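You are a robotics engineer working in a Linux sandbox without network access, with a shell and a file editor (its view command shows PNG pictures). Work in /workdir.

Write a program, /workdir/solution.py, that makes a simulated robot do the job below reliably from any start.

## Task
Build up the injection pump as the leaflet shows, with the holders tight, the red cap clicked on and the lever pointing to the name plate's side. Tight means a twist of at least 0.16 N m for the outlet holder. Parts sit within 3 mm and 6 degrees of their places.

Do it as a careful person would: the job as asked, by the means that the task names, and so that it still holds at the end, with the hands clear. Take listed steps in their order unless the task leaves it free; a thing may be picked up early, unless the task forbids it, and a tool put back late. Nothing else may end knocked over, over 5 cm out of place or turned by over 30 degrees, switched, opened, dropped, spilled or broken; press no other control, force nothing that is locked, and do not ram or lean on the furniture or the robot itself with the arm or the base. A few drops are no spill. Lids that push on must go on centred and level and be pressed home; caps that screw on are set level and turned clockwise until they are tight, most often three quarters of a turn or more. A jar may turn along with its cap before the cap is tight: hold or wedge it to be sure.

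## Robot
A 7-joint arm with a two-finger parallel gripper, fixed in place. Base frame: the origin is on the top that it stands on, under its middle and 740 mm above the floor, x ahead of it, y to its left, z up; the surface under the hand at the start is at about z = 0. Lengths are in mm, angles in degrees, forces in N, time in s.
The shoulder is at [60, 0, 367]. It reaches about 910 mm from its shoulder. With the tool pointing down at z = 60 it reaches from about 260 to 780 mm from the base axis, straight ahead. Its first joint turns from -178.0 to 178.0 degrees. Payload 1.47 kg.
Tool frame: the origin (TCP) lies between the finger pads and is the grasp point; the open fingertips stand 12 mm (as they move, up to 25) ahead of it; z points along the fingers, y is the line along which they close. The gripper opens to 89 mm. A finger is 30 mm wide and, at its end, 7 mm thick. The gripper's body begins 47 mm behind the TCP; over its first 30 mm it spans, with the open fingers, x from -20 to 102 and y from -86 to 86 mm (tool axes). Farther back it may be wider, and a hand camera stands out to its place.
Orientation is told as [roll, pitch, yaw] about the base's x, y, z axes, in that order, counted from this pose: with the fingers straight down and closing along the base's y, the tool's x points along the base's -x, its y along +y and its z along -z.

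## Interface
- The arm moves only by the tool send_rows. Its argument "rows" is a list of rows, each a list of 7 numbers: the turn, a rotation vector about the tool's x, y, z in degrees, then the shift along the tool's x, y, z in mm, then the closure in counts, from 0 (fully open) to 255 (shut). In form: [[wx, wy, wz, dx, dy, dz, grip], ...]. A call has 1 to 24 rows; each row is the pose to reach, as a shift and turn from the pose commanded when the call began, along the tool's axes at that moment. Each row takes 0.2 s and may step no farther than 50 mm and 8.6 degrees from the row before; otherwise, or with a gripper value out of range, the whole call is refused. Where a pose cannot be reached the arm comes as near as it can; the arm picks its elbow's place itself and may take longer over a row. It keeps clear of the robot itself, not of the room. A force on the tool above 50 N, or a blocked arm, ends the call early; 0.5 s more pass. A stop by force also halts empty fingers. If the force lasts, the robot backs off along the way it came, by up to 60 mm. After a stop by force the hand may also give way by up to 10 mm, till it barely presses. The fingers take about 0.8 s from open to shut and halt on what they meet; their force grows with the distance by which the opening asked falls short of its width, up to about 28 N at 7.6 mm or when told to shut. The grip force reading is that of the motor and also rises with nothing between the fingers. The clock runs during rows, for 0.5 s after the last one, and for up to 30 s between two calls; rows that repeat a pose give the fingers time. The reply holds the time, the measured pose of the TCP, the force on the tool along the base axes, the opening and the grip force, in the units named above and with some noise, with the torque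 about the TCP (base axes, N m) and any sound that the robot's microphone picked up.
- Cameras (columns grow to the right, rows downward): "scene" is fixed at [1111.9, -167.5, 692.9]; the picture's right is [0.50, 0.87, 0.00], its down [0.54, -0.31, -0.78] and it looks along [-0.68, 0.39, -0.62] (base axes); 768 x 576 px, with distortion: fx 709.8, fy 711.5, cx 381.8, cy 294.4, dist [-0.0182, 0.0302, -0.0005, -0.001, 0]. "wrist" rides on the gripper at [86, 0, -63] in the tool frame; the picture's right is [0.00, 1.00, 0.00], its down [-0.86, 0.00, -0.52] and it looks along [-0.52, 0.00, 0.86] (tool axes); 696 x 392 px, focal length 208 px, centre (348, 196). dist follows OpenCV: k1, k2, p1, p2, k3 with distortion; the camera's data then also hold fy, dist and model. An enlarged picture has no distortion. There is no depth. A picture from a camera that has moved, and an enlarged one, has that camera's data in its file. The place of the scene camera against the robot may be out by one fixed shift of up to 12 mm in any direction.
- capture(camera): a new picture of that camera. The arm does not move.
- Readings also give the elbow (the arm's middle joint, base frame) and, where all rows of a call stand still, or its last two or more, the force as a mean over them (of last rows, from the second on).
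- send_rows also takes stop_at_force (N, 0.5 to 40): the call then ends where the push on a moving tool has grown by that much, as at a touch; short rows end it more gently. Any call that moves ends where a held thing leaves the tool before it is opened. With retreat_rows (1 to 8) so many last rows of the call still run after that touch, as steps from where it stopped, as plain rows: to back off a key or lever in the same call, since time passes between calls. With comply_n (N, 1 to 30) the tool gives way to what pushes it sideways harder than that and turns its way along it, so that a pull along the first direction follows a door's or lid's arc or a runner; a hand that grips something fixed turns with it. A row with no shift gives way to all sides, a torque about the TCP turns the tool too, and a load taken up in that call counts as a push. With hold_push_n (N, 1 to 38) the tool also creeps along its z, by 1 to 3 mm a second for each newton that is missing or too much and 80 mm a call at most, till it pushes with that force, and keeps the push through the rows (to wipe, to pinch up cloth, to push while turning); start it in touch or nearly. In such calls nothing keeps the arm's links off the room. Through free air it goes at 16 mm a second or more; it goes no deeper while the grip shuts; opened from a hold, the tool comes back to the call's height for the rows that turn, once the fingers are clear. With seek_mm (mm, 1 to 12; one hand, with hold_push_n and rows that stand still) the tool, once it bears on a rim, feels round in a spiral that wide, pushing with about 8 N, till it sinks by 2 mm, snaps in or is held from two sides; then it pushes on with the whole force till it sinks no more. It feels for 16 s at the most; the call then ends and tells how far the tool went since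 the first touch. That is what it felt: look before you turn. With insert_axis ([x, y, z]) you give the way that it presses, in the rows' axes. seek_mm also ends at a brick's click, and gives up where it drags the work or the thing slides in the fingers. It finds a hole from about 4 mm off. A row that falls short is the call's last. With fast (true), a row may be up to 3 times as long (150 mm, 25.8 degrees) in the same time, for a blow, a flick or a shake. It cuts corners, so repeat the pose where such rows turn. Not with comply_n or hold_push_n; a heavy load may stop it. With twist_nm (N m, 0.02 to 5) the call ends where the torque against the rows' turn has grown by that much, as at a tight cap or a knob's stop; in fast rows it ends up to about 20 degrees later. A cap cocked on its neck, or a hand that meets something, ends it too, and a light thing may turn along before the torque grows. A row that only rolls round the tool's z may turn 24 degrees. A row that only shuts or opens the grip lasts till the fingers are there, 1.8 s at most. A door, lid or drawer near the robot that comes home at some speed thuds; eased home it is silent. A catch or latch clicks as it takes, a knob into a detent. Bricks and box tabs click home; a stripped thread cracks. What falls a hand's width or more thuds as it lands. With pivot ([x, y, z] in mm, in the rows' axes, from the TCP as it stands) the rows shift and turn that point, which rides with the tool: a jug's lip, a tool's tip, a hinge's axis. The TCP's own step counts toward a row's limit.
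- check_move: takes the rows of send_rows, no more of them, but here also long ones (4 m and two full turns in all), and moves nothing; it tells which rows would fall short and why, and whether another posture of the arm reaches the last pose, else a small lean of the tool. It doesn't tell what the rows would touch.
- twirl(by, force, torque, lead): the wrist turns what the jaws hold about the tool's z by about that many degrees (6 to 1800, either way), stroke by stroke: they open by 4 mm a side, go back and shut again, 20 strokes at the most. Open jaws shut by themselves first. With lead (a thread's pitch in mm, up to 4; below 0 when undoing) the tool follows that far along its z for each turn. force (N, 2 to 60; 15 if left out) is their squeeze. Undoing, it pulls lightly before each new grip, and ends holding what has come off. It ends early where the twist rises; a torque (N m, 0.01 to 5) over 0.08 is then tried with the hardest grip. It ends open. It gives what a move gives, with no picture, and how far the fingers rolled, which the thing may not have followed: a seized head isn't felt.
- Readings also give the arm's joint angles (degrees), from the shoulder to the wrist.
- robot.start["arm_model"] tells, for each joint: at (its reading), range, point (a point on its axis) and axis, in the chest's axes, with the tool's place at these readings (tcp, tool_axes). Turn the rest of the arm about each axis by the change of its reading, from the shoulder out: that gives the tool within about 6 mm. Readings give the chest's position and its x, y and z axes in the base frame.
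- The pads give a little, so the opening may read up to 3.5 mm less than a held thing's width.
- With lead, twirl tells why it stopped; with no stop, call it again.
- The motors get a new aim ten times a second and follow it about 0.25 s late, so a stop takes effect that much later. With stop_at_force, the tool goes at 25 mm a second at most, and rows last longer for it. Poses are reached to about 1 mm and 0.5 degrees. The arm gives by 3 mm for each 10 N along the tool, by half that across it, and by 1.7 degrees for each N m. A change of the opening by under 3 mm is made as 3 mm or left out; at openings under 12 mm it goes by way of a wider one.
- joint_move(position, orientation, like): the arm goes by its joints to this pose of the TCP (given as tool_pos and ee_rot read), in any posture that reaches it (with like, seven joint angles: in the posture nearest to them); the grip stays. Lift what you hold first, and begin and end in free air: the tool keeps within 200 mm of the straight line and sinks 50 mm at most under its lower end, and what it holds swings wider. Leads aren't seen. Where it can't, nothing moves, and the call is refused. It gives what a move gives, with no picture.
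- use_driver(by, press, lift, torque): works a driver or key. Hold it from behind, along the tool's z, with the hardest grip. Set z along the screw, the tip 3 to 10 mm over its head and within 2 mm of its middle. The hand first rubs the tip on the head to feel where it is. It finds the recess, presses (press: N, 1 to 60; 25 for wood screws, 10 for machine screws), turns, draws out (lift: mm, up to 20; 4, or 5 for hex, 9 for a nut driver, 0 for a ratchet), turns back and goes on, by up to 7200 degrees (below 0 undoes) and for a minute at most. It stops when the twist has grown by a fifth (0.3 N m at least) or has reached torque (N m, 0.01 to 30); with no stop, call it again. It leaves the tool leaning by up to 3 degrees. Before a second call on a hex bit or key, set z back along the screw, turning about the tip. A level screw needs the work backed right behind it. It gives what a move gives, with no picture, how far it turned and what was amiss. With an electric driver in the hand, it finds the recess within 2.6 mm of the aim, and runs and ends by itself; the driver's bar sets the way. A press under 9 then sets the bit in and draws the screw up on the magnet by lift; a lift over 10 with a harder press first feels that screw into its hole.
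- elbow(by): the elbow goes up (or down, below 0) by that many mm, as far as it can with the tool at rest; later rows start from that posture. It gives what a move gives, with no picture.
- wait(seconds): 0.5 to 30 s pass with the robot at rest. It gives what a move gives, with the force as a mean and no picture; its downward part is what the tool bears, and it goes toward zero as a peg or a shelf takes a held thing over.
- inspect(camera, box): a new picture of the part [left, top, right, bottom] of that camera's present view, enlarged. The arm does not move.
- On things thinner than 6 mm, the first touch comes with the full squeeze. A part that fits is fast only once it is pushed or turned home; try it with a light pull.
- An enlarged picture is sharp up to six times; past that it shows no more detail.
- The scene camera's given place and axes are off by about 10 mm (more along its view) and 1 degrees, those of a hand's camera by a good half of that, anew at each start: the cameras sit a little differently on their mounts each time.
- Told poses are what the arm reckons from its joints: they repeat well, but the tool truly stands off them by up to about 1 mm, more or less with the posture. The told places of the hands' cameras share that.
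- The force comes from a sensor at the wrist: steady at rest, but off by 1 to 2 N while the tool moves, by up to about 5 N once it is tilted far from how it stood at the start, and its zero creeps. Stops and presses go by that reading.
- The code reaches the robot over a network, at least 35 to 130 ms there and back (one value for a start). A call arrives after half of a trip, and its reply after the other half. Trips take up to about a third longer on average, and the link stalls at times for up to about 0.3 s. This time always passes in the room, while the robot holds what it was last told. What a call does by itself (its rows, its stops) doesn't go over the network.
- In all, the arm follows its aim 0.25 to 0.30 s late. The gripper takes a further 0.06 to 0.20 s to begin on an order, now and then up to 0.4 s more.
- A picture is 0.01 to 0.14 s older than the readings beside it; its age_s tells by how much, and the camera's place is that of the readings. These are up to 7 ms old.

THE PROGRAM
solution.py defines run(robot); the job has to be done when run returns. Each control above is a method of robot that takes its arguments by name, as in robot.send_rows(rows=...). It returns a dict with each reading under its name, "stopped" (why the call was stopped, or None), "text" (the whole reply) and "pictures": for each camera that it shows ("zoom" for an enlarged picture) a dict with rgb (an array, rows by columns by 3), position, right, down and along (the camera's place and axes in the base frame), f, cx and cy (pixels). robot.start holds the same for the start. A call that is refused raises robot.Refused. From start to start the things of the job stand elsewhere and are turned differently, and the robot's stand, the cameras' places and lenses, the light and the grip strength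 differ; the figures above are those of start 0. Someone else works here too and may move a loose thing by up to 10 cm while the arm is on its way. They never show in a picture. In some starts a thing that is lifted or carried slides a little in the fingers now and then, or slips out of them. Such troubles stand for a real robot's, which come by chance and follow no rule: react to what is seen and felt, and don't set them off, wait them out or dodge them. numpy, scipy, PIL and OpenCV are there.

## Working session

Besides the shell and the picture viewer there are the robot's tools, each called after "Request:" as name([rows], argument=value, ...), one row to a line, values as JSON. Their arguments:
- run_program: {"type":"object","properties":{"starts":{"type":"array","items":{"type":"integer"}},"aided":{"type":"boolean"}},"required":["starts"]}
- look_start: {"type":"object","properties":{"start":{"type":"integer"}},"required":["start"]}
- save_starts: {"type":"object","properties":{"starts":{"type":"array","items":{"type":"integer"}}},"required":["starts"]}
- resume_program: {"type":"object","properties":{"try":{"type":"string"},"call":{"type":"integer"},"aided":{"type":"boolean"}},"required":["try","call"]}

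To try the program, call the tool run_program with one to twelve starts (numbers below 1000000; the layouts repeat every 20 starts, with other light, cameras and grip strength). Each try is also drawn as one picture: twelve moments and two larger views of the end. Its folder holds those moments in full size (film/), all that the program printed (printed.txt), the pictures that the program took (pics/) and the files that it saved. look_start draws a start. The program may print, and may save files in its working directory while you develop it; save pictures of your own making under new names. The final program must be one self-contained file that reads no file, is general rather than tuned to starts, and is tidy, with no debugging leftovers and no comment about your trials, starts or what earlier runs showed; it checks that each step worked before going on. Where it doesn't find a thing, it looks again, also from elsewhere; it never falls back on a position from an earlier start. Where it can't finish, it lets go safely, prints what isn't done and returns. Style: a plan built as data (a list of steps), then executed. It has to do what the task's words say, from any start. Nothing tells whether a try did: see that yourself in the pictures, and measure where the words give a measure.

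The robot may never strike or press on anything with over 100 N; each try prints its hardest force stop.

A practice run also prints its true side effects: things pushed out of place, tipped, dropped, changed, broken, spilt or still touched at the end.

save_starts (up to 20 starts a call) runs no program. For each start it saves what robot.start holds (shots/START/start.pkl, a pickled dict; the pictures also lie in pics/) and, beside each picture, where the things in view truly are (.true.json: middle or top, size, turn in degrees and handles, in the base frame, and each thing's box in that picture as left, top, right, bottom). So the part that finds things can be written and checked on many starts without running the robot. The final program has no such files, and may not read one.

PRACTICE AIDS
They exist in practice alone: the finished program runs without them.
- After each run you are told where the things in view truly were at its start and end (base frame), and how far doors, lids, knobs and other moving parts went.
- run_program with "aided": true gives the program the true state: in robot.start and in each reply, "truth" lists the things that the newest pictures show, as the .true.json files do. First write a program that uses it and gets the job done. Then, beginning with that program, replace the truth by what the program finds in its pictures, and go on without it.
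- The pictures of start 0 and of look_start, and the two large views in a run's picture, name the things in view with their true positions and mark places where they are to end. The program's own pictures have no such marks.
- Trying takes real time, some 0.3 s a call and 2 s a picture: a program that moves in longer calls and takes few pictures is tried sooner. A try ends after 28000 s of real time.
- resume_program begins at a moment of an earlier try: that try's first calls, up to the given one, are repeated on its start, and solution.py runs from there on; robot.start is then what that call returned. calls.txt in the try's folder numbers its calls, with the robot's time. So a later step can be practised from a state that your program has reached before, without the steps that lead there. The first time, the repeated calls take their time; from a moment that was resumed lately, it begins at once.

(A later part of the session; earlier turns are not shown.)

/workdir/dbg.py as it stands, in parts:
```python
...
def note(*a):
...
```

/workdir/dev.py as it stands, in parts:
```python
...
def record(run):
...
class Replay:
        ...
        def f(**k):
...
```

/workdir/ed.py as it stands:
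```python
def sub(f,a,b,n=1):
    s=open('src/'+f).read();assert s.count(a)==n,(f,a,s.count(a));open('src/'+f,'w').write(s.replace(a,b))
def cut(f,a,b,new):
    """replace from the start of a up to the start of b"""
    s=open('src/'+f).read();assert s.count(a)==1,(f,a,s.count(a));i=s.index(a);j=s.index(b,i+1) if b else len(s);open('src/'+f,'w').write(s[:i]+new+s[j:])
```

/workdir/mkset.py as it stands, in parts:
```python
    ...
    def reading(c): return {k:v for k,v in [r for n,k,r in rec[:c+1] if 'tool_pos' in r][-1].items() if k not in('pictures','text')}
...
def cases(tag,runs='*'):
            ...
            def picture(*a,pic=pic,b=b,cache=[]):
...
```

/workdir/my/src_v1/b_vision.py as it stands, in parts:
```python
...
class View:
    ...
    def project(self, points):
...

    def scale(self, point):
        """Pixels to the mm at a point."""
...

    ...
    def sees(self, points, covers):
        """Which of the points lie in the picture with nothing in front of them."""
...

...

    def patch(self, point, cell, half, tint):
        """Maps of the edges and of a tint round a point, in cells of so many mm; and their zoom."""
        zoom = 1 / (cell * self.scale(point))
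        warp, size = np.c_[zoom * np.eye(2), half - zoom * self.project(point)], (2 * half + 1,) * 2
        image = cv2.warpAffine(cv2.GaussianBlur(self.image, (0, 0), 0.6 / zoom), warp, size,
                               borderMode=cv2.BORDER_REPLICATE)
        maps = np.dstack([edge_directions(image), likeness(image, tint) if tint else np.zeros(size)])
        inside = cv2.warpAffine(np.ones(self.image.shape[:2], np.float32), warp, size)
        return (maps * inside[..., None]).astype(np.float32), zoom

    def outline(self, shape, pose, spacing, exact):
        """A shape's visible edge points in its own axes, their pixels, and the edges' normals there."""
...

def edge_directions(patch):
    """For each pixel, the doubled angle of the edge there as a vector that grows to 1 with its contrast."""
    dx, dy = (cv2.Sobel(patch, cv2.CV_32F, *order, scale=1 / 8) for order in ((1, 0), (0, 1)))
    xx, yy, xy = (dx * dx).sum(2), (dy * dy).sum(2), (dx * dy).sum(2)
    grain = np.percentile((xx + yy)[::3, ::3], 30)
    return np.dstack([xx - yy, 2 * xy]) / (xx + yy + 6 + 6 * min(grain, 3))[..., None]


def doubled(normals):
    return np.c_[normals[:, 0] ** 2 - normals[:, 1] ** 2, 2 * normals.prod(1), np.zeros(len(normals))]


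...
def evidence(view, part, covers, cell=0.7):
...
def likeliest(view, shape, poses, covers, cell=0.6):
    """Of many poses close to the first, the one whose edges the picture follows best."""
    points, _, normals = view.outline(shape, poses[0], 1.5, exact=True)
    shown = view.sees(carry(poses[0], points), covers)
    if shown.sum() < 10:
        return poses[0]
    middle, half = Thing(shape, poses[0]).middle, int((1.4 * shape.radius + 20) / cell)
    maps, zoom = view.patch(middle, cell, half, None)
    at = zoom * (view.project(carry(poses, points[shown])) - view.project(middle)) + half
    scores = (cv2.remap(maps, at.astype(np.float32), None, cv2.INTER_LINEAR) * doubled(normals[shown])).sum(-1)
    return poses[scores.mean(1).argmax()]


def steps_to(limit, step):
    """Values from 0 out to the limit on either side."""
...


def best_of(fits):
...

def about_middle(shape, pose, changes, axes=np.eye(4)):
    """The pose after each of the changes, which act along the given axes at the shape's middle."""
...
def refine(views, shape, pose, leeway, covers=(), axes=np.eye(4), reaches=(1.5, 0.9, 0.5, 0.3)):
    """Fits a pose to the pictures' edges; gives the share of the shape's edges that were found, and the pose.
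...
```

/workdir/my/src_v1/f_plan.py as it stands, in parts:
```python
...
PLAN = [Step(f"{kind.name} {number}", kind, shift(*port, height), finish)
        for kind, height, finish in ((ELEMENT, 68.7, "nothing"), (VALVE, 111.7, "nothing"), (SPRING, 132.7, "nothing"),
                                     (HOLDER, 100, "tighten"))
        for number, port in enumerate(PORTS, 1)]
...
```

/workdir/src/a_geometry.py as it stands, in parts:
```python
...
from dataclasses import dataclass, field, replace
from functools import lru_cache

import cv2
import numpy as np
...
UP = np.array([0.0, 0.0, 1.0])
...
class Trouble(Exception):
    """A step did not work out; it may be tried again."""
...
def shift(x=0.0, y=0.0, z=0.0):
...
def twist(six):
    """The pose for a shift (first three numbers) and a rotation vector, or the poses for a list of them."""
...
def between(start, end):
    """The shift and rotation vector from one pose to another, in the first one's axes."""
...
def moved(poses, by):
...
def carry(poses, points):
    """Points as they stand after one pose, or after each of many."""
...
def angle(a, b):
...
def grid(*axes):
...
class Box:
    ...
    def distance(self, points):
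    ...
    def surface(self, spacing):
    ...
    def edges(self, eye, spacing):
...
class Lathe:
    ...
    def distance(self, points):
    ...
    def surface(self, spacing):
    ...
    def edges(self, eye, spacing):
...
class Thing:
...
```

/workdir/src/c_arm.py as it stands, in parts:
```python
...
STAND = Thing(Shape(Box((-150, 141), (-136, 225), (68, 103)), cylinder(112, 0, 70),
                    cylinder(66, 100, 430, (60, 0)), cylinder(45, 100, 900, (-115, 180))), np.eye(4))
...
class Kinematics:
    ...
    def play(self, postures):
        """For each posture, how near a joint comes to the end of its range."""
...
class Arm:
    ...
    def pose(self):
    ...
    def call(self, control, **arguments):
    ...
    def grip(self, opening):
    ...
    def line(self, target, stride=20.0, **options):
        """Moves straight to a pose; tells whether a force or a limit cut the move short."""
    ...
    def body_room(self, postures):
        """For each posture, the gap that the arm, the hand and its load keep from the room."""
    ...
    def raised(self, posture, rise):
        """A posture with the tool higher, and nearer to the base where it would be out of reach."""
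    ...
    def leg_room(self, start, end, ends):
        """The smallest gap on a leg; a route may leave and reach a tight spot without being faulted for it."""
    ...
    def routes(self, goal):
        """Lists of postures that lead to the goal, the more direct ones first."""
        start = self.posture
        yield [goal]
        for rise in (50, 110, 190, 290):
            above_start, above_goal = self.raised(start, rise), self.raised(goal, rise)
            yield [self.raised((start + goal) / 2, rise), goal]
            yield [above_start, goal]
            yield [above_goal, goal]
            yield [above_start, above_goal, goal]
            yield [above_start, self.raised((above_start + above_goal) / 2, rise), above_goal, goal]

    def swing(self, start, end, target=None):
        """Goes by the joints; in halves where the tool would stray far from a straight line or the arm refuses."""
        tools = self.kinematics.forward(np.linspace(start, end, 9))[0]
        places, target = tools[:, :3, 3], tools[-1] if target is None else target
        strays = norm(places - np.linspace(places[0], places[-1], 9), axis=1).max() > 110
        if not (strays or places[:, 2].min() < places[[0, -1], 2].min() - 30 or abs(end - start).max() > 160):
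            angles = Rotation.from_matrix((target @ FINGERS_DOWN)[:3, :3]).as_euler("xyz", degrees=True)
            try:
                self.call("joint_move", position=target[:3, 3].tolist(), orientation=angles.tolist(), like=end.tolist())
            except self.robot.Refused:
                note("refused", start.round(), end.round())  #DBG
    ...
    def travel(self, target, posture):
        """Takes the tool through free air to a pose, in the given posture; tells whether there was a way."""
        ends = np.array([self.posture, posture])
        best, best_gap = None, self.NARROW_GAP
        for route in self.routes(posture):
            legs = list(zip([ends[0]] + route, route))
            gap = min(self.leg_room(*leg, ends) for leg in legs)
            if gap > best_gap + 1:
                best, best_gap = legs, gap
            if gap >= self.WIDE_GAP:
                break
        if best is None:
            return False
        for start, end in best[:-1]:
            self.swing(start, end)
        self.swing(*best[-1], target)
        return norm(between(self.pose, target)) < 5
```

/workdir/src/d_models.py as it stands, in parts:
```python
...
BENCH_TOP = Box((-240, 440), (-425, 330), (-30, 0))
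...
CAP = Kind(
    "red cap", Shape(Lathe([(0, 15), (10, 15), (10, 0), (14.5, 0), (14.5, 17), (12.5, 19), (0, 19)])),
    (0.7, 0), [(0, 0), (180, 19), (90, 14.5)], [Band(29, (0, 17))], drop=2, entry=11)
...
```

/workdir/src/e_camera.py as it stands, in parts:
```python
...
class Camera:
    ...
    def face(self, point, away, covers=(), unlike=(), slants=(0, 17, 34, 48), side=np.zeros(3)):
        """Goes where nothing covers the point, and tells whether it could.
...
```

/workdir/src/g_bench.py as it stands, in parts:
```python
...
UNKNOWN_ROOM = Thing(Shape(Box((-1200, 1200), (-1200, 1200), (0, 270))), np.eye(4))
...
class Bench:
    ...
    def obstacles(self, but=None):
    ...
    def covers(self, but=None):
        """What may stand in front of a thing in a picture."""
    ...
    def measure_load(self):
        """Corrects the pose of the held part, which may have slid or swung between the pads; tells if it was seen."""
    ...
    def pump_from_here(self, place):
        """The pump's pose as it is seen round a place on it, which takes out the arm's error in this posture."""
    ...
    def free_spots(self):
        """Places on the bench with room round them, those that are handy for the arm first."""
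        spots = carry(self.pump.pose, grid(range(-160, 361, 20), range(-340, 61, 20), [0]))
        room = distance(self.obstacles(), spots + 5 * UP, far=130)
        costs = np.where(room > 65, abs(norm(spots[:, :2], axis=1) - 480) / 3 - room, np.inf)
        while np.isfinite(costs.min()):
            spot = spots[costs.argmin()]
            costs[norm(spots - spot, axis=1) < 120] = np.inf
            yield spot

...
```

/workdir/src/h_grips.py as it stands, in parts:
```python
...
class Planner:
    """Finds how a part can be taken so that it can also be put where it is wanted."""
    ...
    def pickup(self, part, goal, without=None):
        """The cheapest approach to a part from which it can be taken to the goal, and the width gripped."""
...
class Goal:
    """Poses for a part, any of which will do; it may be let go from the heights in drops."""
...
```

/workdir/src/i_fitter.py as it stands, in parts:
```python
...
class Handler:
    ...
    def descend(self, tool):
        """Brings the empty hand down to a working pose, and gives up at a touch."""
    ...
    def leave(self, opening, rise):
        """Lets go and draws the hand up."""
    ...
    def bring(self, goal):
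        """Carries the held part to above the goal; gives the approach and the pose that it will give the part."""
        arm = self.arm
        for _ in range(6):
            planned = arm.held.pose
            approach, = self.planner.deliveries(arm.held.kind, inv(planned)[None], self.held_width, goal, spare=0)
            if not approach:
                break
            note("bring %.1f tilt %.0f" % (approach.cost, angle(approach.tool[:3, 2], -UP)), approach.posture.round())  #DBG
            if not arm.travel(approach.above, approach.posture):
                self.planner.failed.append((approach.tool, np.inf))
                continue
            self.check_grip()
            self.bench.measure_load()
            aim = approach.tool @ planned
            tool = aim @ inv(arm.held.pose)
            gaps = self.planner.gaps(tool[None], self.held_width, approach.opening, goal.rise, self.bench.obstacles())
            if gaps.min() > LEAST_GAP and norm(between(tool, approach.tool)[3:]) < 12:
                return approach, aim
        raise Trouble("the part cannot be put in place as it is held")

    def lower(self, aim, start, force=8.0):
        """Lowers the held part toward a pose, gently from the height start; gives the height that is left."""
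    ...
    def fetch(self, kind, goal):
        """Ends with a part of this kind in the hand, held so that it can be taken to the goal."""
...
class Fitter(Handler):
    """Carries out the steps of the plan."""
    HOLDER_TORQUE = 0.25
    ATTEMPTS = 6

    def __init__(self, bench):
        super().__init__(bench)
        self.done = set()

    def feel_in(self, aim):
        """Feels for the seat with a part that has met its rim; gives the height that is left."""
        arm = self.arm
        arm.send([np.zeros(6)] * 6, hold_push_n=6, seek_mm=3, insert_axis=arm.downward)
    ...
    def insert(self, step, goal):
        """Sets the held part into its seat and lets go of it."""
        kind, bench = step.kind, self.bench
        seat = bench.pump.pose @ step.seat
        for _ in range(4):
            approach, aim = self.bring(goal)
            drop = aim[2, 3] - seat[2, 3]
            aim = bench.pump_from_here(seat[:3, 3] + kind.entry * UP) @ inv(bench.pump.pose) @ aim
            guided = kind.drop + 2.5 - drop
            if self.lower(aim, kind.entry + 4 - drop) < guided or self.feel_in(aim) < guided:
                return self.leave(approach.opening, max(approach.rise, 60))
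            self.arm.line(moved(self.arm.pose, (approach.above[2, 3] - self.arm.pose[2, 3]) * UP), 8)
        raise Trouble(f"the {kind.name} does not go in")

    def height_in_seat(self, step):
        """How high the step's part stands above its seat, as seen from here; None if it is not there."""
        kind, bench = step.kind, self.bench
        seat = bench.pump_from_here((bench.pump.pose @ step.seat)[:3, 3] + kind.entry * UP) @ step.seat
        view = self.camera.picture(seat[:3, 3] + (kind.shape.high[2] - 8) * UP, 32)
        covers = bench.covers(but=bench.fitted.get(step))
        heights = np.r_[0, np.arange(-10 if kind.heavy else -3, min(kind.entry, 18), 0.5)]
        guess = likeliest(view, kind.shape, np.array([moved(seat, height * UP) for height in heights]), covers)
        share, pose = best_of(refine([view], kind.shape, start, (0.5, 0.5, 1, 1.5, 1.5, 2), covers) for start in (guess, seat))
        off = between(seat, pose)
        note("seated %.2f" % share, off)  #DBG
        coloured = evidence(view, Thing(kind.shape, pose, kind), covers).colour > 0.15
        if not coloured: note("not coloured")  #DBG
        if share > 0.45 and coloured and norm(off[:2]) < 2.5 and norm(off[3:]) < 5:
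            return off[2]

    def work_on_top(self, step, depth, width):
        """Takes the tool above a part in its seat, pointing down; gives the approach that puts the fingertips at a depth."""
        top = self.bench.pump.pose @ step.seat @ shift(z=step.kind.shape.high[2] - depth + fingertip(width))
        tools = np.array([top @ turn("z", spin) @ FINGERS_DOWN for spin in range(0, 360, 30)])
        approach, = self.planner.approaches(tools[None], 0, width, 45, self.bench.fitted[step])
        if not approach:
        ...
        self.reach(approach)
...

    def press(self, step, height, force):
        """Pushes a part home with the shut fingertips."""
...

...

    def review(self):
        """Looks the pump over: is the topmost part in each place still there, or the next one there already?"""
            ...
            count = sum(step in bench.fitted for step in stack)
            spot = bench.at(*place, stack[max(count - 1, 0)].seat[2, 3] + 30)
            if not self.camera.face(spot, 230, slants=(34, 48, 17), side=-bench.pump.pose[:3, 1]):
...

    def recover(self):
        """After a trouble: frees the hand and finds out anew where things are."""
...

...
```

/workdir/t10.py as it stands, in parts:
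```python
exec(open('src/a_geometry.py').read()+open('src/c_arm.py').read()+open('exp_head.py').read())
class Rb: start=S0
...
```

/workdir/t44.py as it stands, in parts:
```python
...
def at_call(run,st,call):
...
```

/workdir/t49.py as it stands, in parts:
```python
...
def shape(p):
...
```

View /workdir/my/a.png

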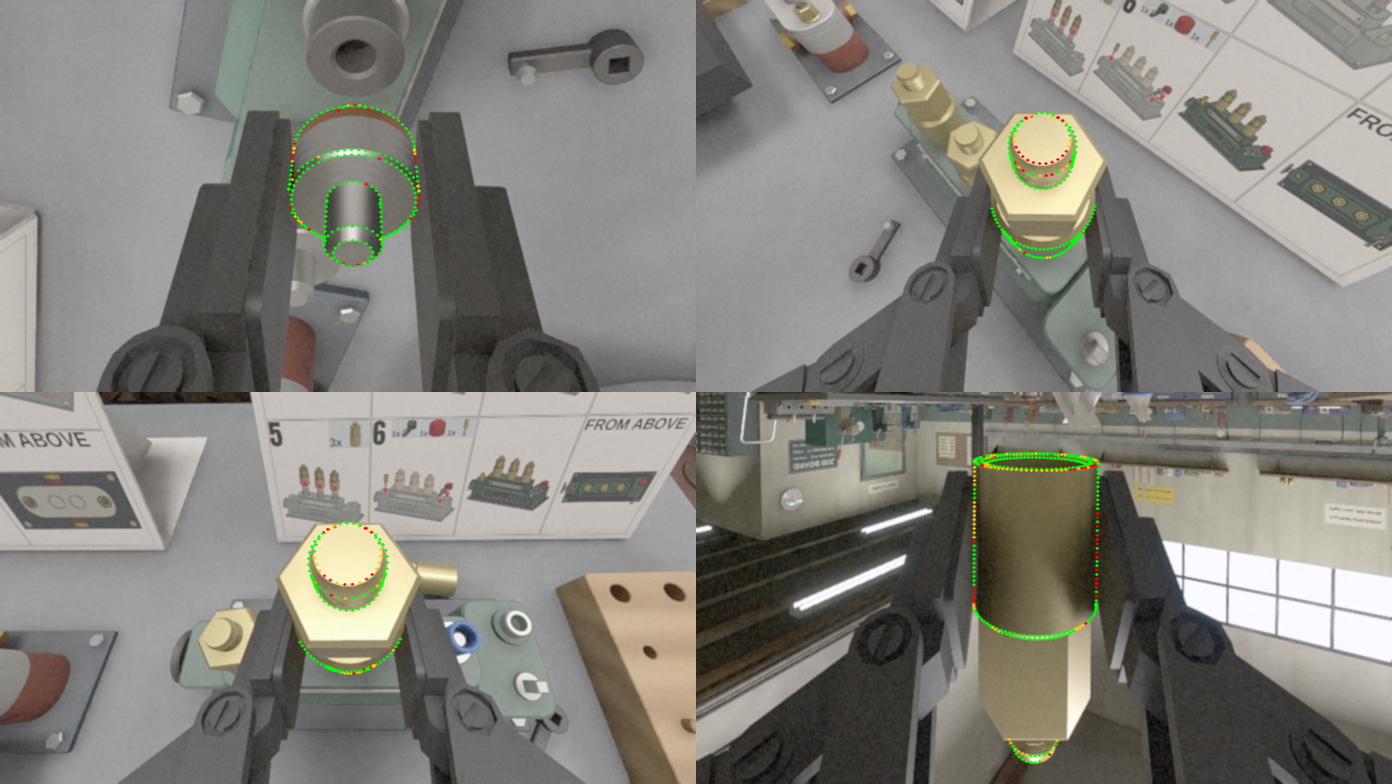

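```bash
cd /workdir && cat > t52.py <<'E'
from t48 import *
import dev,collections
dev.note=lambda *a:None
rng=np.random.default_rng(0)
def lk(view,shape,poses,covers,var,cell=.6,tint=None):
    points,_,normals=view.outline(shape,poses[0],1.5,exact=True);shown=view.sees(carry(poses[0],points),covers)
    if shown.sum()<10: return {k:poses[0] for k in var}
    middle,half=Thing(shape,poses[0]).middle,int((1.4*shape.radius+20)/cell)
    zoom=1/(cell*view.scale(middle));warp,size=np.c_[zoom*np.eye(2),half-zoom*view.project(middle)],(2*half+1,)*2
    image=cv2.warpAffine(cv2.GaussianBlur(view.image,(0,0),.6/zoom),warp,size,borderMode=cv2.BORDER_REPLICATE)
    at=(zoom*(view.project(carry(poses,points[shown]))-view.project(middle))+half).astype(np.float32);out={}
    dx,dy=(cv2.Sobel(image,cv2.CV_32F,*o,scale=1/8) for o in((1,0),(0,1)));xx,yy,xy=(dx*dx).sum(2),(dy*dy).sum(2),(dx*dy).sum(2);e=xx+yy;grain=np.percentile(e[::3,::3],30)
    for k,(sig,w,bl) in var.items():
        m=(np.dstack([xx-yy,2*xy])/(e+6+6*min(grain,3)+(w*cv2.GaussianBlur(e,(0,0),sig) if w else 0))[...,None]).astype(np.float32)
        if bl: m=cv2.GaussianBlur(m,(0,0),bl)
        out[k]=poses[(cv2.remap(m,at,None,cv2.INTER_LINEAR)*doubled(normals[shown])[:,:2]).sum(-1).mean(1).argmax()]
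    return out
var={str(v):v for v in [(0,0,0),(2,1,0),(2,3,0),(2,10,0),(4,1,0),(4,3,0),(1.2,3,0),(1.2,10,0),(1.2,10,.7),(2,10,.7)]}
S=collections.defaultdict(lambda:collections.Counter())
for c,b in cases('load',sys.argv[1]):
    if (c['run'],c['call'])==('022_start11',554): continue
    a=b.arm;b.measure_load();v=b.camera.picture();cov=b.covers(but=a.held);Sh=a.held.shape;T=a.pose@a.held.pose;K=a.held.kind.name[-6:]
    for rep in range(3 if K=='holder' else 1):
        p=about_middle(Sh,T,[twist([rng.uniform(-8,8),0,rng.uniform(-8,8),0,rng.uniform(-3.5,3.5),0])],a.pose)[0];sl=steps_to(18,1)
        for k,g in lk(v,Sh,about_middle(Sh,p,twist(grid(sl,[0],sl,[0],steps_to(3,2.4),[0])),a.pose),cov,var).items():
            S[k][K]+=norm(Thing(Sh,g).middle-Thing(Sh,T).middle)>2
        S['n'][K]+=1
for k,v in S.items(): print(k,{a:int(b) for a,b in v.items()})
E
(OMP_NUM_THREADS=1 python t52.py '026*' > my/o1.txt &  OMP_NUM_THREADS=1 python t52.py '02[25]*' > my/o2.txt; wait); cut -c1-170 my/o1.txt my/o2.txt
```

```text
(0, 0, 0) {'lement': 8, ' valve': 17, 'spring': 5, 'holder': 7, 'lever': 3, 'ed cap': 1, 'pstick': 2}
(2, 1, 0) {'lement': 2, ' valve': 6, 'spring': 3, 'holder': 5, 'lever': 2, 'ed cap': 0, 'pstick': 1}
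(2, 3, 0) {'lement': 2, ' valve': 6, 'spring': 4, 'holder': 5, 'lever': 1, 'ed cap': 0, 'pstick': 1}
(2, 10, 0) {'lement': 2, ' valve': 5, 'spring': 5, 'holder': 5, 'lever': 1, 'ed cap': 0, 'pstick': 1}
(4, 1, 0) {'lement': 2, ' valve': 8, 'spring': 4, 'holder': 6, 'lever': 2, 'ed cap': 0, 'pstick': 1}
(4, 3, 0) {'lement': 2, ' valve': 7, 'spring': 3, 'holder': 9, 'lever': 1, 'ed cap': 0, 'pstick': 1}
(1.2, 3, 0) {'lement': 2, ' valve': 2, 'spring': 3, 'holder': 4, 'lever': 1, 'ed cap': 0, 'pstick': 1}
(1.2, 10, 0) {'lement': 2, ' valve': 1, 'spring': 4, 'holder': 4, 'lever': 1, 'ed cap': 0, 'pstick': 1}
(1.2, 10, 0.7) {'lement': 1, ' valve': 8, 'spring': 4, 'holder': 4, 'lever': 2, 'ed cap': 0, 'pstick': 1}
(2, 10, 0.7) {'lement': 1, ' valve': 13, 'spring': 5, 'holder': 5, 'lever': 2, 'ed cap': 0, 'pstick': 1}
n {'lement': 24, ' valve': 24, 'spring': 24, 'holder': 69, 'lever': 6, 'ed cap': 6, 'pstick': 4}
(0, 0, 0) {'lement': 13, ' valve': 14, 'spring': 17, 'holder': 8, 'lever': 6, 'ed cap': 3, 'pstick': 1}
(2, 1, 0) {'lement': 7, ' valve': 4, 'spring': 13, 'holder': 4, 'lever': 4, 'ed cap': 0, 'pstick': 1}
(2, 3, 0) {'lement': 7, ' valve': 2, 'spring': 12, 'holder': 4, 'lever': 4, 'ed cap': 0, 'pstick': 1}
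(2, 10, 0) {'lement': 7, ' valve': 2, 'spring': 11, 'holder': 3, 'lever': 3, 'ed cap': 0, 'pstick': 1}
(4, 1, 0) {'lement': 7, ' valve': 3, 'spring': 10, 'holder': 6, 'lever': 4, 'ed cap': 0, 'pstick': 1}
(4, 3, 0) {'lement': 7, ' valve': 2, 'spring': 11, 'holder': 6, 'lever': 4, 'ed cap': 0, 'pstick': 1}
(1.2, 3, 0) {'lement': 7, ' valve': 1, 'spring': 12, 'holder': 4, 'lever': 2, 'ed cap': 0, 'pstick': 1}
(1.2, 10, 0) {'lement': 6, ' valve': 2, 'spring': 12, 'holder': 4, 'lever': 2, 'ed cap': 0, 'pstick': 1}
(1.2, 10, 0.7) {'lement': 5, ' valve': 7, 'spring': 13, 'holder': 2, 'lever': 3, 'ed cap': 0, 'pstick': 1}
(2, 10, 0.7) {'lement': 6, ' valve': 9, 'spring': 11, 'holder': 5, 'lever': 4, 'ed cap': 0, 'pstick': 1}
n {'lement': 30, ' valve': 30, 'spring': 30, 'holder': 84, 'lever': 10, 'ed cap': 9, 'pstick': 7}
```

```bash
cd /workdir && python - <<'E'
from ed import *
cut('b_vision.py','def edge_directions','def doubled','''def edge_directions(patch, thinning=0):
    """For each pixel, the doubled angle of the edge there as a vector that grows to 1 with its contrast.

    Thinning weakens smooth shading against sharp edges.
    """
    dx, dy = (cv2.Sobel(patch, cv2.CV_32F, *order, scale=1 / 8) for order in ((1, 0), (0, 1)))
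    xx, yy, xy = (dx * dx).sum(2), (dy * dy).sum(2), (dx * dy).sum(2)
    grain, around = np.percentile((xx + yy)[::3, ::3], 30), cv2.GaussianBlur(xx + yy, (0, 0), 1.2)
    return np.dstack([xx - yy, 2 * xy]) / (xx + yy + 6 + 6 * min(grain, 3) + thinning * around)[..., None]


''')
sub('b_vision.py','def patch(self, point, cell, half, tint):','def patch(self, point, cell, half, tint, thinning=0):')
sub('b_vision.py','np.dstack([edge_directions(image), likeness','np.dstack([edge_directions(image, thinning), likeness')
sub('b_vision.py','view.patch(middle, cell, half, None)','view.patch(middle, cell, half, None, thinning=6)')
E
(OMP_NUM_THREADS=1 python t50.py '026*' 0 > my/o1.txt &  OMP_NUM_THREADS=1 python t50.py '02[25]*' 1 > my/o2.txt; wait); cut -c1-170 my/o1.txt my/o2.txt
```

```text
026_start128 452 outlet holder True (array([0.67, 0.67]), array([ 2.31, -0.03,  1.51, -0.86, -4.33,  0.01])) 0.1s
026_start128 530 red cap True (array([0.82, 0.82]), array([-0.89,  0.31, -3.69,  0.77,  0.13,  0.01])) 0.1s
   PERT 026_start130 225 delivery valve 53 True [0.39 0.39] true 0.81 [-3.   -1.67 -4.36 -0.13  0.98 -0.28]
026_start130 469 red cap True (array([0.9, 0.9]), array([-0.32, -0.4 , -2.98, -0.15,  0.1 , -0.  ])) 0.1s
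   PERT 026_start133 531 dipstick -49 True [0.58 0.58] true 0.81 [ 0.9  -0.01  1.31 -0.01 -0.45  0.  ]
   PERT 026_start136 339 outlet holder -51 True [0.38 0.38] true 0.72 [ 1.17 -0.04 -0.62 -0.08 -3.43  0.05]
   PERT 026_start137 282 delivery spring 0 True [0.74 0.74] true 0.68 [-1.95 -0.24 -1.39 -0.   -0.   -0.  ]
026_start138 351 outlet holder True (array([0.53, 0.53]), array([-9.08,  0.34,  4.06,  0.46, 43.25, -0.07])) 2.4s
62 4
   PERT 022_start11 361 delivery spring 0 True [0.59 0.59] true 0.59 [-3.1  -1.09  1.46 -0.   -0.    0.  ]
022_start11 504 outlet holder True (array([0.63, 0.63]), array([-1.05, -0.36, -7.44, -0.99,  1.02, -0.01])) 2.9s
022_start11 554 outlet holder True (array([0.49, 0.49]), array([-0.33,  1.1 ,  0.75,  0.94, -0.88,  0.42])) 3.0s
   PERT 022_start11 622 lever 23 True [0.52 0.52] true 0.63 [ 1.41  1.09 -1.08  0.45 -0.82  2.92]
   PERT 022_start5 388 outlet holder -14 True [0.46 0.46] true 0.75 [-21.91   0.44   7.39  -0.19  91.89  -0.14]
   PERT 025_start120 349 outlet holder -25 True [0.38 0.38] true 0.66 [ 2.13  0.21  0.93 -0.09 -2.5   0.07]
025_start120 444 outlet holder True (array([0.56, 0.56]), array([-3.56, -0.06,  0.65, -0.12, 20.92, -0.01])) 2.7s
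   PERT 025_start121 540 dipstick -49 True [0.48 0.48] true 0.67 [ 2.    0.44  3.56 -1.25  6.4   0.16]
86 5
```

```bash
cd /workdir && grep -h " press " runs/02[0-6]*/log.txt | cut -c1-150; grep -h "heard" runs/026_start136/calls.txt | head; python - <<'E'
import sys;sys.path.insert(0,'/workdir')
from dev import *
import collections
C=collections.Counter()
for r in ('026_start136','026_start137','026_start138'):
  for n,k,x in record(r):
    if isinstance(x,dict) and 'heard' in x: C[(r,n,str(x['heard']))]+=1
print(C,list(x.keys()))
E
```

```text
 676 press [ 0.26 -0.34 -1.47] [-12.5, -7.9, 26.9] , 1.0]] | heard: snap
 548 press [-0.17 -0.21 -1.42] [-8.4, 13.8, 28.6] , 1.0]] | heard: snap
 575 press [ 0.04 -0.45 -1.34] [-16.8, 2.1, 34.6] , 1.0]] | heard: snap
 524 press [-0.41  0.65 -1.49] [-1.9, -13.2, 25.8] , 1.0]] | heard: snap
 672 press [-0.06  0.07 -0.91] [-12.3, -11.3, 32.2] , 1.0]] | heard: snap
 538 press [ 0.51  0.45 -1.43] [-11.1, -7.6, 25.7] , 1.0]] | heard: snap
1255 press [-0.28  0.04 -0.37] [-15.8, -10.3, 30.8] , 1.0]] | heard: snap
 515 press [-0.06  0.34 -1.7 ] [-0.1, -0.6, 1.6] d in row 17: the force on the tool changed by as much as was asked; the commanded pose now lies on th
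 521 press [ 0.49  0.1  -1.62] [-11.1, -8.3, 27.9] , 1.0]] | heard: snap
 526 press [ 0.38 -0.35 -1.21] [-8.7, 12.4, 28.1] , 1.0]] | heard: snap
 516 press [ 0.35  0.65 -0.95] [-12.2, -9.2, 30.3] , 1.0]] | heard: snap
 523 press [ 0.65 -0.28 -1.11] [-15.7, 2.7, 30.9] , 1.0]] | heard: snap
 527 press [ 1.41 -0.06 -0.56] [-11.0, -9.2, 26.9] , 1.0]] | heard: snap
 487 press [ 1.12  0.33 -1.6 ] [0.1, -16.2, 28.3] , 1.0]] | heard: snap
 557 press [ 0.12  0.63 -2.03] [-11.2, -10.0, 28.4] , 1.0]] | heard: snap
 515 press [ 0.08  0.13 -1.29] [-11.9, -9.6, 32.6] , 1.0]] | heard: snap
 503 press [ 0.76  0.89 -0.73] [-10.3, -9.6, 29.9] , 1.0]] | heard: snap
 546 press [-0.08  0.34 -1.76] [-1.8, -16.5, 27.0] , 1.0]] | heard: snap
Counter({('026_start136', 'send_rows', 'snap'): 1, ('026_start137', 'joint_move', 'thud'): 1, ('026_start138', 'send_rows', 'thud'): 1}) ['stopped', 'text', '2.65 times; it has an f, cx and cy of its own', 'pictures']
```

```bash
cd /workdir && cat > t53.py <<'E'
from t48 import *
import dev,collections
def seen(b,step,seat,view):
    kind=step.kind;covers=b.covers(but=b.fitted.get(step))
    heights=np.r_[0,np.arange(-10 if kind.heavy else -3,min(kind.entry,18),.5)]
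    fits=[]
    for hs,leans,doubt in (([0],[0],0),(heights,[0],0),(heights,steps_to(12,3),.08)):
        g=likeliest(view,kind.shape,about_middle(kind.shape,seat,twist(grid([0],[0],hs,leans,leans,[0]))),covers)
        s,p=refine([view],kind.shape,g,(.7,.7,1,1.5,1.5,2),covers);fits.append((s-doubt,p))
    s,p=best_of(fits);pts=kind.shape.surface();rise=(carry(p,pts)-carry(seat,pts))[:,2].max();e=evidence(view,Thing(kind.shape,p,kind),covers)
    return s,rise,between(seat,p),e,np.array([f[0] for f in fits]),angle(view.eye-seat[:3,3],UP)
S=collections.defaultdict(list)
for c,b in cases('seat',sys.argv[1]):
    step=PLAN[c['step']];P=b.pump.pose@twist(c['pump']);v=b.camera.picture();b.fitted.pop(step,None)
    s,rise,off,e,fs,sl=seen(b,step,P@step.seat,v);S[step.kind.name].append((s,rise,e.edges,e.colour))
    if s<.68 or rise>1.6 or norm(off[:2])>1.5: print(c['run'],c['call'],step.name,fs,'rise %.1f'%rise,off,'e %.2f c %.2f slant %.0f'%(e.edges,e.colour,sl))
    if c['step']<9:
        b.fitted[step]=Thing(step.kind.shape,b.pump.pose@step.seat,step.kind);nx=PLAN[c['step']+3];s,rise,off,e,fs,sl=seen(b,nx,P@nx.seat,v);S['no '+nx.kind.name].append((s,rise,e.edges,e.colour))
for k,v in S.items(): v=np.array(v);print(k,len(v),'min',v.min(0),'max',v.max(0))
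E
(OMP_NUM_THREADS=1 python t53.py '026*' > my/o1.txt &  OMP_NUM_THREADS=1 python t53.py '02[25]*' > my/o2.txt; wait); cut -c1-170 my/o1.txt my/o2.txt
```

```text
026_start128 541 red cap [0.39 0.37 0.84] rise 8.0 [ -0.32  -0.4    4.83 -10.52   7.29   0.16] e 0.85 c 0.56 slant 31
026_start130 369 outlet holder 2 [0.96 0.96 0.88] rise -0.8 [-0.86  1.68 -1.5   2.14  1.02  0.  ] e 0.65 c 0.83 slant 69
026_start130 477 red cap [0.97 0.97 0.89] rise 1.7 [ 0.33  0.29  1.69  0.13 -0.14  0.  ] e 0.90 c 0.81 slant 27
026_start133 383 outlet holder 2 [0.16 0.89 0.81] rise -1.4 [-0.89  1.45 -2.06  2.    1.14  0.  ] e 0.63 c 0.82 slant 66
026_start133 507 red cap [0.96 0.97 0.89] rise 2.0 [ 0.6   0.28  1.91  0.19 -0.32  0.  ] e 0.92 c 0.84 slant 19
026_start136 392 outlet holder 2 [0.93 0.93 0.85] rise -0.8 [-0.67  1.59 -1.49  2.27  0.81 -0.  ] e 0.63 c 0.79 slant 70
026_start137 388 outlet holder 2 [0.56 0.93 0.85] rise -1.2 [-0.99  1.5  -1.84  2.06  1.03  0.01] e 0.58 c 0.83 slant 70
026_start137 527 lever [0.38 0.61 0.62] rise 16.0 [ 0.03  0.13 14.91 -2.37  5.21 -0.97] e 0.76 c 0.86 slant 2
026_start138 664 outlet holder 2 [0.42 0.68 0.6 ] rise -7.0 [-0.07  0.1  -7.07  0.16 -0.11  0.  ] e 0.52 c 0.85 slant 23
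026_start139 533 red cap [0.92 0.92 0.84] rise 1.6 [ 0.48  0.37  1.59  0.15 -0.16 -0.  ] e 0.89 c 0.79 slant 28
pumping element 24 min [ 0.77 -0.24  0.71  0.65] max [0.92 0.52 0.86 0.81]
no delivery valve 24 min [ 0.19 -0.65 -0.01  0.45] max [0.43 0.87 0.29 0.88]
delivery valve 24 min [ 0.77 -0.06  0.42  0.7 ] max [0.91 0.72 0.84 0.86]
no delivery spring 24 min [ 0.12 -3.03 -0.12  0.07] max [ 0.37 12.28  0.38  0.11]
delivery spring 24 min [ 0.81 -0.03  0.8   0.83] max [0.91 1.47 0.88 0.9 ]
no outlet holder 24 min [ 0.11 -9.9   0.04  0.16] max [ 0.42 21.04  0.37  0.26]
outlet holder 46 min [ 0.68 -7.63  0.44  0.78] max [ 0.98 -0.42  0.67  0.88]
lever 7 min [0.62 0.85 0.67 0.73] max [ 0.95 16.    0.76  0.86]
red cap 11 min [0.84 0.34 0.85 0.47] max [0.97 8.02 0.92 0.84]
dipstick 4 min [ 0.86 -0.52  0.79  0.63] max [0.88 0.21 0.83 0.74]
022_start10 513 red cap [0.97 0.97 0.89] rise 1.9 [ 0.42 -0.17  1.83  0.19 -0.06 -0.  ] e 0.92 c 0.82 slant 27
022_start11 438 outlet holder 1 [0.3  0.5  0.51] rise -7.8 [-0.3   0.81 -8.44  1.89 -0.75  0.07] e 0.76 c 0.95 slant 2
022_start11 634 lever [0.61 0.66 0.51] rise 1.2 [-0.18 -0.1   1.02 -0.35  0.84  1.11] e 0.66 c 0.76 slant 33
022_start11 661 red cap [0.9  0.9  0.82] rise 2.2 [ 0.09  0.12  2.12 -0.22  0.08 -0.  ] e 0.85 c 0.47 slant 30
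022_start2 498 lever [0.6  0.6  0.45] rise 0.7 [-0.1  -0.08  0.56 -0.21  0.71  0.97] e 0.58 c 0.75 slant 30
025_start120 408 outlet holder 2 [0.54 0.98 0.9 ] rise -1.0 [ 0.41  1.76 -1.65  2.33 -0.36 -0.01] e 0.60 c 0.83 slant 68
025_start120 502 lever [0.21 0.39 0.3 ] rise 7.8 [-0.07  0.21  7.49 -0.34  1.77 -0.69] e 0.44 c 0.93 slant 45
025_start120 520 lever [0.25 0.47 0.45] rise 7.7 [ 0.37  0.08  7.37 -0.2   1.79 -0.64] e 0.17 c 0.84 slant 27
025_start121 514 red cap [0.92 0.92 0.84] rise 2.0 [ 0.12  0.14  1.86  0.36 -0.05 -0.  ] e 0.91 c 0.75 slant 31
025_start123 514 red cap [0.91 0.92 0.84] rise 1.6 [ 0.42  0.34  1.57  0.12 -0.12  0.  ] e 0.89 c 0.78 slant 30
pumping element 30 min [ 0.81 -0.4   0.69  0.61] max [0.97 0.46 0.86 0.87]
no delivery valve 30 min [ 0.2  -5.18  0.02  0.38] max [0.62 0.6  0.68 0.86]
delivery valve 30 min [ 0.79 -0.45  0.46  0.67] max [0.92 0.52 0.85 0.82]
no delivery spring 30 min [ 0.09 -3.   -0.18  0.04] max [0.43 9.4  0.34 0.11]
delivery spring 30 min [ 0.79 -0.27  0.77  0.83] max [0.94 1.25 0.88 0.9 ]
no outlet holder 30 min [  0.09 -10.14  -0.     0.18] max [ 0.47 13.26  0.36  0.34]
outlet holder 58 min [ 0.51 -7.84  0.46  0.66] max [ 0.99 -0.27  0.76  0.95]
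lever 11 min [0.39 0.7  0.17 0.72] max [0.93 7.83 0.75 0.93]
red cap 18 min [0.87 0.42 0.82 0.47] max [0.97 2.18 0.92 0.82]
dipstick 7 min [0.85 0.36 0.78 0.49] max [0.88 0.95 0.83 0.76]
```

```bash
cd /workdir && python - <<'E'
from ed import *
# ---- routes
sub('c_arm.py','''            yield [above_start, self.raised((above_start + above_goal) / 2, rise), above_goal, goal]
''','''            yield [above_start, self.raised((above_start + above_goal) / 2, rise), above_goal, goal]
        above_start, above_goal = self.raised(start, 110), self.raised(goal, 110)
        for stop in self.detours((start + goal) / 2):
            yield [above_start, stop, above_goal, goal]

    def detours(self, middle):
        """Postures scattered round a given one that leave plenty of room, the nearest first."""
        offsets = np.random.default_rng(0).normal(0, 35, (400, 7))
        stops = middle + offsets[np.argsort(norm(offsets, axis=1))]
        stops = stops[self.kinematics.play(stops) > 0]
        return stops[self.body_room(stops) > 25][:40] if len(stops) else []
''')
sub('c_arm.py','''            gap = min(self.leg_room(*leg, ends) for leg in legs)
            if gap > best_gap + 1:
                best, best_gap = legs, gap
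            if gap >= self.WIDE_GAP:
                break
''','''            gaps = list(takewhile(lambda gap: gap > best_gap + 1, (self.leg_room(*leg, ends) for leg in legs)))
            if len(gaps) == len(legs):
                best, best_gap = legs, min(gaps)
            if best_gap >= self.WIDE_GAP - 1:
                break
''')
sub('a_geometry.py','from functools import lru_cache\n','from functools import lru_cache\nfrom itertools import takewhile\n')
# ---- spots
sub('g_bench.py','''        spots = carry(self.pump.pose, grid(range(-160, 361, 20), range(-340, 61, 20), [0]))
        room = distance(self.obstacles(), spots + 5 * UP, far=130)
        costs = np.where(room > 65, abs(norm(spots[:, :2], axis=1) - 480) / 3 - room, np.inf)
''','''        places = grid(range(-160, 361, 20), range(-340, 61, 20), [0])
        to_edge = np.minimum(places - BENCH_TOP.low, BENCH_TOP.high - places)[:, :2].min(1)
        spots = carry(self.pump.pose, places)
        room = distance(self.obstacles(), spots + 5 * UP, far=130)
        costs = np.where(room > 65, abs(norm(spots[:, :2], axis=1) - 480) / 3 - room - np.minimum(to_edge, 200) / 2, np.inf)
''')
sub('g_bench.py','"""Places on the bench with room round them, those that are handy for the arm first."""','"""Places on the bench with room round them, those that are handy and far from its edge first."""')
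# ---- fitter
sub('i_fitter.py','''            self.bench.measure_load()
            aim = approach.tool @ planned
''','''            if not self.bench.measure_load():
                raise Trouble("the part has shifted in the hand")
            aim = approach.tool @ planned
''')
sub('i_fitter.py','''            guided = kind.drop + 2.5 - drop
            if self.lower(aim, kind.entry + 4 - drop) < guided or self.feel_in(aim) < guided:
''','''            if self.lower(aim, kind.entry + 4 - drop) < 2.5 or self.feel_in(aim) + drop < kind.drop + 2.5:
''')
cut('i_fitter.py','    def height_in_seat','    def work_on_top','''    def look_at_seat(self, step):
        """How surely the step's part shows in its seat from here, and its pose in the seat's axes."""
        kind, bench = step.kind, self.bench
        seat = bench.pump_from_here((bench.pump.pose @ step.seat)[:3, 3] + kind.entry * UP) @ step.seat
        view = self.camera.picture(seat[:3, 3] + (kind.shape.high[2] - 8) * UP, 32)
        covers, fits = bench.covers(but=bench.fitted.get(step)), []
        heights = np.r_[0, np.arange(-10 if kind.heavy else -3, min(kind.entry, 18), 0.5)]
        for rises, leans, doubt in (([0], [0], 0), (heights, [0], 0), (heights, steps_to(12, 3), 0.08)):
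            poses = about_middle(kind.shape, seat, twist(grid([0], [0], rises, leans, leans, [0])))
            guess = likeliest(view, kind.shape, poses, covers)
            share, pose = refine([view], kind.shape, guess, (0.7, 0.7, 1, 1.5, 1.5, 2), covers)
            fits.append((share - doubt, pose))
        share, pose = best_of(fits)
        seen = evidence(view, Thing(kind.shape, pose, kind), covers)
        note("seated %.2f" % share, between(seat, pose), "e %.2f c %.2f slant %.0f" % (seen.edges, seen.colour, angle(view.eye - seat[:3, 3], UP)))  #DBG
        if seen.colour < 0.15 or seen.edges < 0.35 or norm(between(seat, pose)[:2]) > 4:
            share = 0
        return share * min(1, angle(view.eye - seat[:3, 3], UP) / 18), inv(seat) @ pose

    def face_seat(self, step):
        spot = self.bench.at(*step.seat[:3, 3] + 30 * UP)
        if not self.camera.face(spot, 230, slants=(34, 48, 22), side=-self.bench.pump.pose[:3, 1]):
            raise Trouble("the pump cannot be looked over")

    def book(self, step, share, offset):
        """Books the step's part as it was seen in its seat, or as missing there."""
        bench = self.bench
        bench.fitted.pop(step, None)
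        if share > 0.5:
            offset = shift(z=offset[2, 3]) if angle(offset[:3, 2], UP) < 4 else offset
            part = bench.fitted[step] = Thing(step.kind.shape, bench.pump.pose @ step.seat @ offset, step.kind)
            bench.loose = [other for other in bench.loose if norm(other.middle - part.middle) > 10]
        if share <= 0.5 or not self.is_home(step):
            self.done.discard(step)

    def check_seat(self, step):
        """Looks at the step's part from here, and from the side where that leaves a doubt."""
        looks = [self.look_at_seat(step)]
        if looks[0][0] < 0.68:
            self.face_seat(step)
            looks.append(self.look_at_seat(step))
        self.book(step, *best_of(looks))

    def height(self, step):
        """How far any of the step's part stands above where the plan sets it."""
        if step not in self.bench.fitted:
            raise Trouble(f"the {step.kind.name} is not in its seat")
        points, seat = step.kind.shape.surface(), self.bench.pump.pose @ step.seat
        return (carry(self.bench.fitted[step].pose, points) - carry(seat, points))[:, 2].max()

    def is_home(self, step):
        return self.height(step) < (-5 if step.finish == "tighten" else self.PLAY)

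''')
cut('i_fitter.py','    def press(self','    def review','''    def press(self, step, force):
        """Pushes a part home with the shut fingertips, till it clicks or bears the force."""
        arm, height = self.arm, self.height(step)
        arm.grip(0)
        approach = self.work_on_top(step, -height, 0)
        tool = self.bench.pump_from_here(approach.tool[:3, 3]) @ inv(self.bench.pump.pose) @ approach.tool
        self.descend(moved(tool, 4 * UP))
        for depth in (height + 0.35 * force, height + 0.6 * force):
            stopped = arm.line(moved(tool, -depth * UP), 1, stop_at_force=force)
            note("press", arm.pose[:3, 3] - tool[:3, 3], arm.reading["contact_force"], stopped, arm.reading.get("heard"))  #DBG
            if stopped or "snap" in str(arm.reading.get("heard")):
                break
        arm.line(moved(tool, 55 * UP), 10)
        arm.grip(50)
        self.check_seat(step)

    def tighten(self, step):
        """Screws a holder down by its hexagon."""
        height = self.height(step)
        self.arm.grip(44)
        approach = self.work_on_top(step, 32 - height, 33)
        self.descend(self.bench.pump_from_here(approach.tool[:3, 3]) @ inv(self.bench.pump.pose) @ approach.tool)
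        for _ in range(3):
            reply = self.arm.call("twirl", by=1800, force=25, torque=self.HOLDER_TORQUE, lead=1.5)
            note("twirl", reply["stopped"], reply["fingers rolled"], reply["strokes"], reply["torque"])  #DBG
            if reply["stopped"]:
                break
        self.leave(44, 70)
        self.check_seat(step)
        if "torque" not in (reply["stopped"] or ""):
            raise Trouble("the holder does not get tight")

    def place(self, step):
        kind, seat = step.kind, self.bench.pump.pose @ step.seat
        goal = Goal([seat], sorted({0, kind.drop / 2, kind.drop}), kind.entry + 22)
        self.fetch(kind, goal)
        self.insert(step, goal)
        self.check_seat(step)

    def carry_out(self, step):
        """Fits the step's part; one that sticks above its place is taken out and set in again."""
        for _ in range(3):
            if step not in self.bench.fitted:
                self.place(step)
            if step.finish == "press" or self.height(step) >= self.PLAY:
                self.press(step, 40 if step.finish == "press" else 15)
            if self.height(step) < self.PLAY:
                break
            self.bench.loose.append(self.bench.fitted.pop(step))
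        if step.finish == "tighten":
            self.tighten(step)
        if not self.is_home(step):
            raise Trouble(f"the {step.kind.name} is not home")
        self.done.add(step)
        self.planner = Planner(self.bench)

''')
cut('i_fitter.py','            spot = bench.at(*place','    def recover','''            self.face_seat(stack[max(count - 1, 0)])
            for step in stack[:count + 1][::-1]:
                self.book(step, *self.look_at_seat(step))
                if step in bench.fitted:
                    break

''')
sub('i_fitter.py','''    HOLDER_TORQUE = 0.25
''','''    HOLDER_TORQUE = 0.25
    PLAY = 2.3  # a part that is seen less than this above its place is in it
''')
E
cat > t54.py <<'E'
from t44 import *
f,b,a=at_call('026_start137','state527',528);step=PLAN[13];kind=CAP;part=[p for p in b.loose if p.kind is CAP][0]
ap,w=f.planner.pickup(part,Goal([b.pump.pose@step.seat],sorted({0,kind.drop/2,kind.drop}),kind.entry+22))
a.swing=lambda s,e,t=None:print('  swing',s.round(),e.round());t0=time.time();a.travel(ap.above,ap.posture);print(time.time()-t0)
f,b,a=at_call('026_start130','state492',507);a.swing=lambda s,e,t=None:print('  swing',s.round(),e.round());print(a.posture,a.pose[:3,3])
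b.block=None;b.loose=[];b.scenery.append(UNKNOWN_ROOM);t0=time.time();tr=a.travel
def travel(t,p):
    ends=np.array([a.posture,p]);print('goal',p.round(),a.body_room(ends),np.array([min(a.leg_room(*l,ends) for l in zip([ends[0]]+r,r)) for r in list(a.routes(p))]).round());return tr(t,p)
a.travel=travel
print(b.camera.face((b.pump.pose@shift(300,-25))[:3,3],420,[STAND],slants=(0,)),time.time()-t0)
E
OMP_NUM_THREADS=1 python t54.py | cut -c1-250
```

```text
  swing [  18.   28.    1.  114.   54.   62. -136.] [  18.   16.   -0.  112.   49.   71. -125.]
  swing [  18.   16.   -0.  112.   49.   71. -125.] [-10.  33.  -4. 125.  87.  36. -86.]
  swing [-10.  33.  -4. 125.  87.  36. -86.] [ -6.  23.  63. 150. 132. -27. -51.]
  swing [ -6.  23.  63. 150. 132. -27. -51.] [ -6.  23.  63. 150. 132. -27. -51.]
0.9917078018188477
[ 85.3  48.4 -11.8  87.3   8.5  33.6 111.8] [234.7 650.1 112.5]
goal [81. 22. -1. 90. -9. 57. 39.] [-137.36   27.5 ] [-21. -10.  -4. -14.  -4.  -4.  -6.   1. -12.   1.   1.  -4.   1. -11.   1.   1.  -1.  -1.  -5.  -1.  -1.   1.   1.   1.   1.   1.   1.   1.   1.   1.   1.   1.   1.   1.   1.   1.   1.
   1.   1.   1.   1.   1.   1.   1.   1.   1.   1.   1.   1.   1.   1.   1.   1.   1.   1.   1.   1.   1.   1.   1.   1.]
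goal [ 85.  43.   0.  55. -14.  81.  87.] [-137.36   27.5 ] [-18. -12.  -4. -18.  -4.  -4. -11.   1. -12.   1.   1. -15.   1.  -1.   1.   1.  -1.  -1.  -1.  -1.  -1.   1.   1.   1.   1.   1.   1.   1.   1.   1.   1.   1.   1.   1.   1.   1.   1.
   1.   1.   1.   1.   1.   1.   1.  -4.   1.   1.   1.   1.   1.   1.   1.   1.   1.   1.   1.   1.   1.   1.   1.   1.]
goal [ 73.  20.  -1.  94.   6.  53. -22.] [-137.36   27.5 ] [-62. -28. -39. -37. -13.  -4. -15. -14. -28.   1.   1. -10.   1. -21.   1.   1.  -3.  -1. -14.  -1.  -1.   1.   1.   1.   1.   1.   1. -12.   1.  -1.   1.   1.   1.   1.   1.   1.   1.
   1.   1.   1.   1.   1.   1.   1.   1. -35.   1.   1.   1.   1.   1.   1.   1.   1.   1.  -5.   1.   1.   1.   1.   1.]
False 9.877322435379028
```

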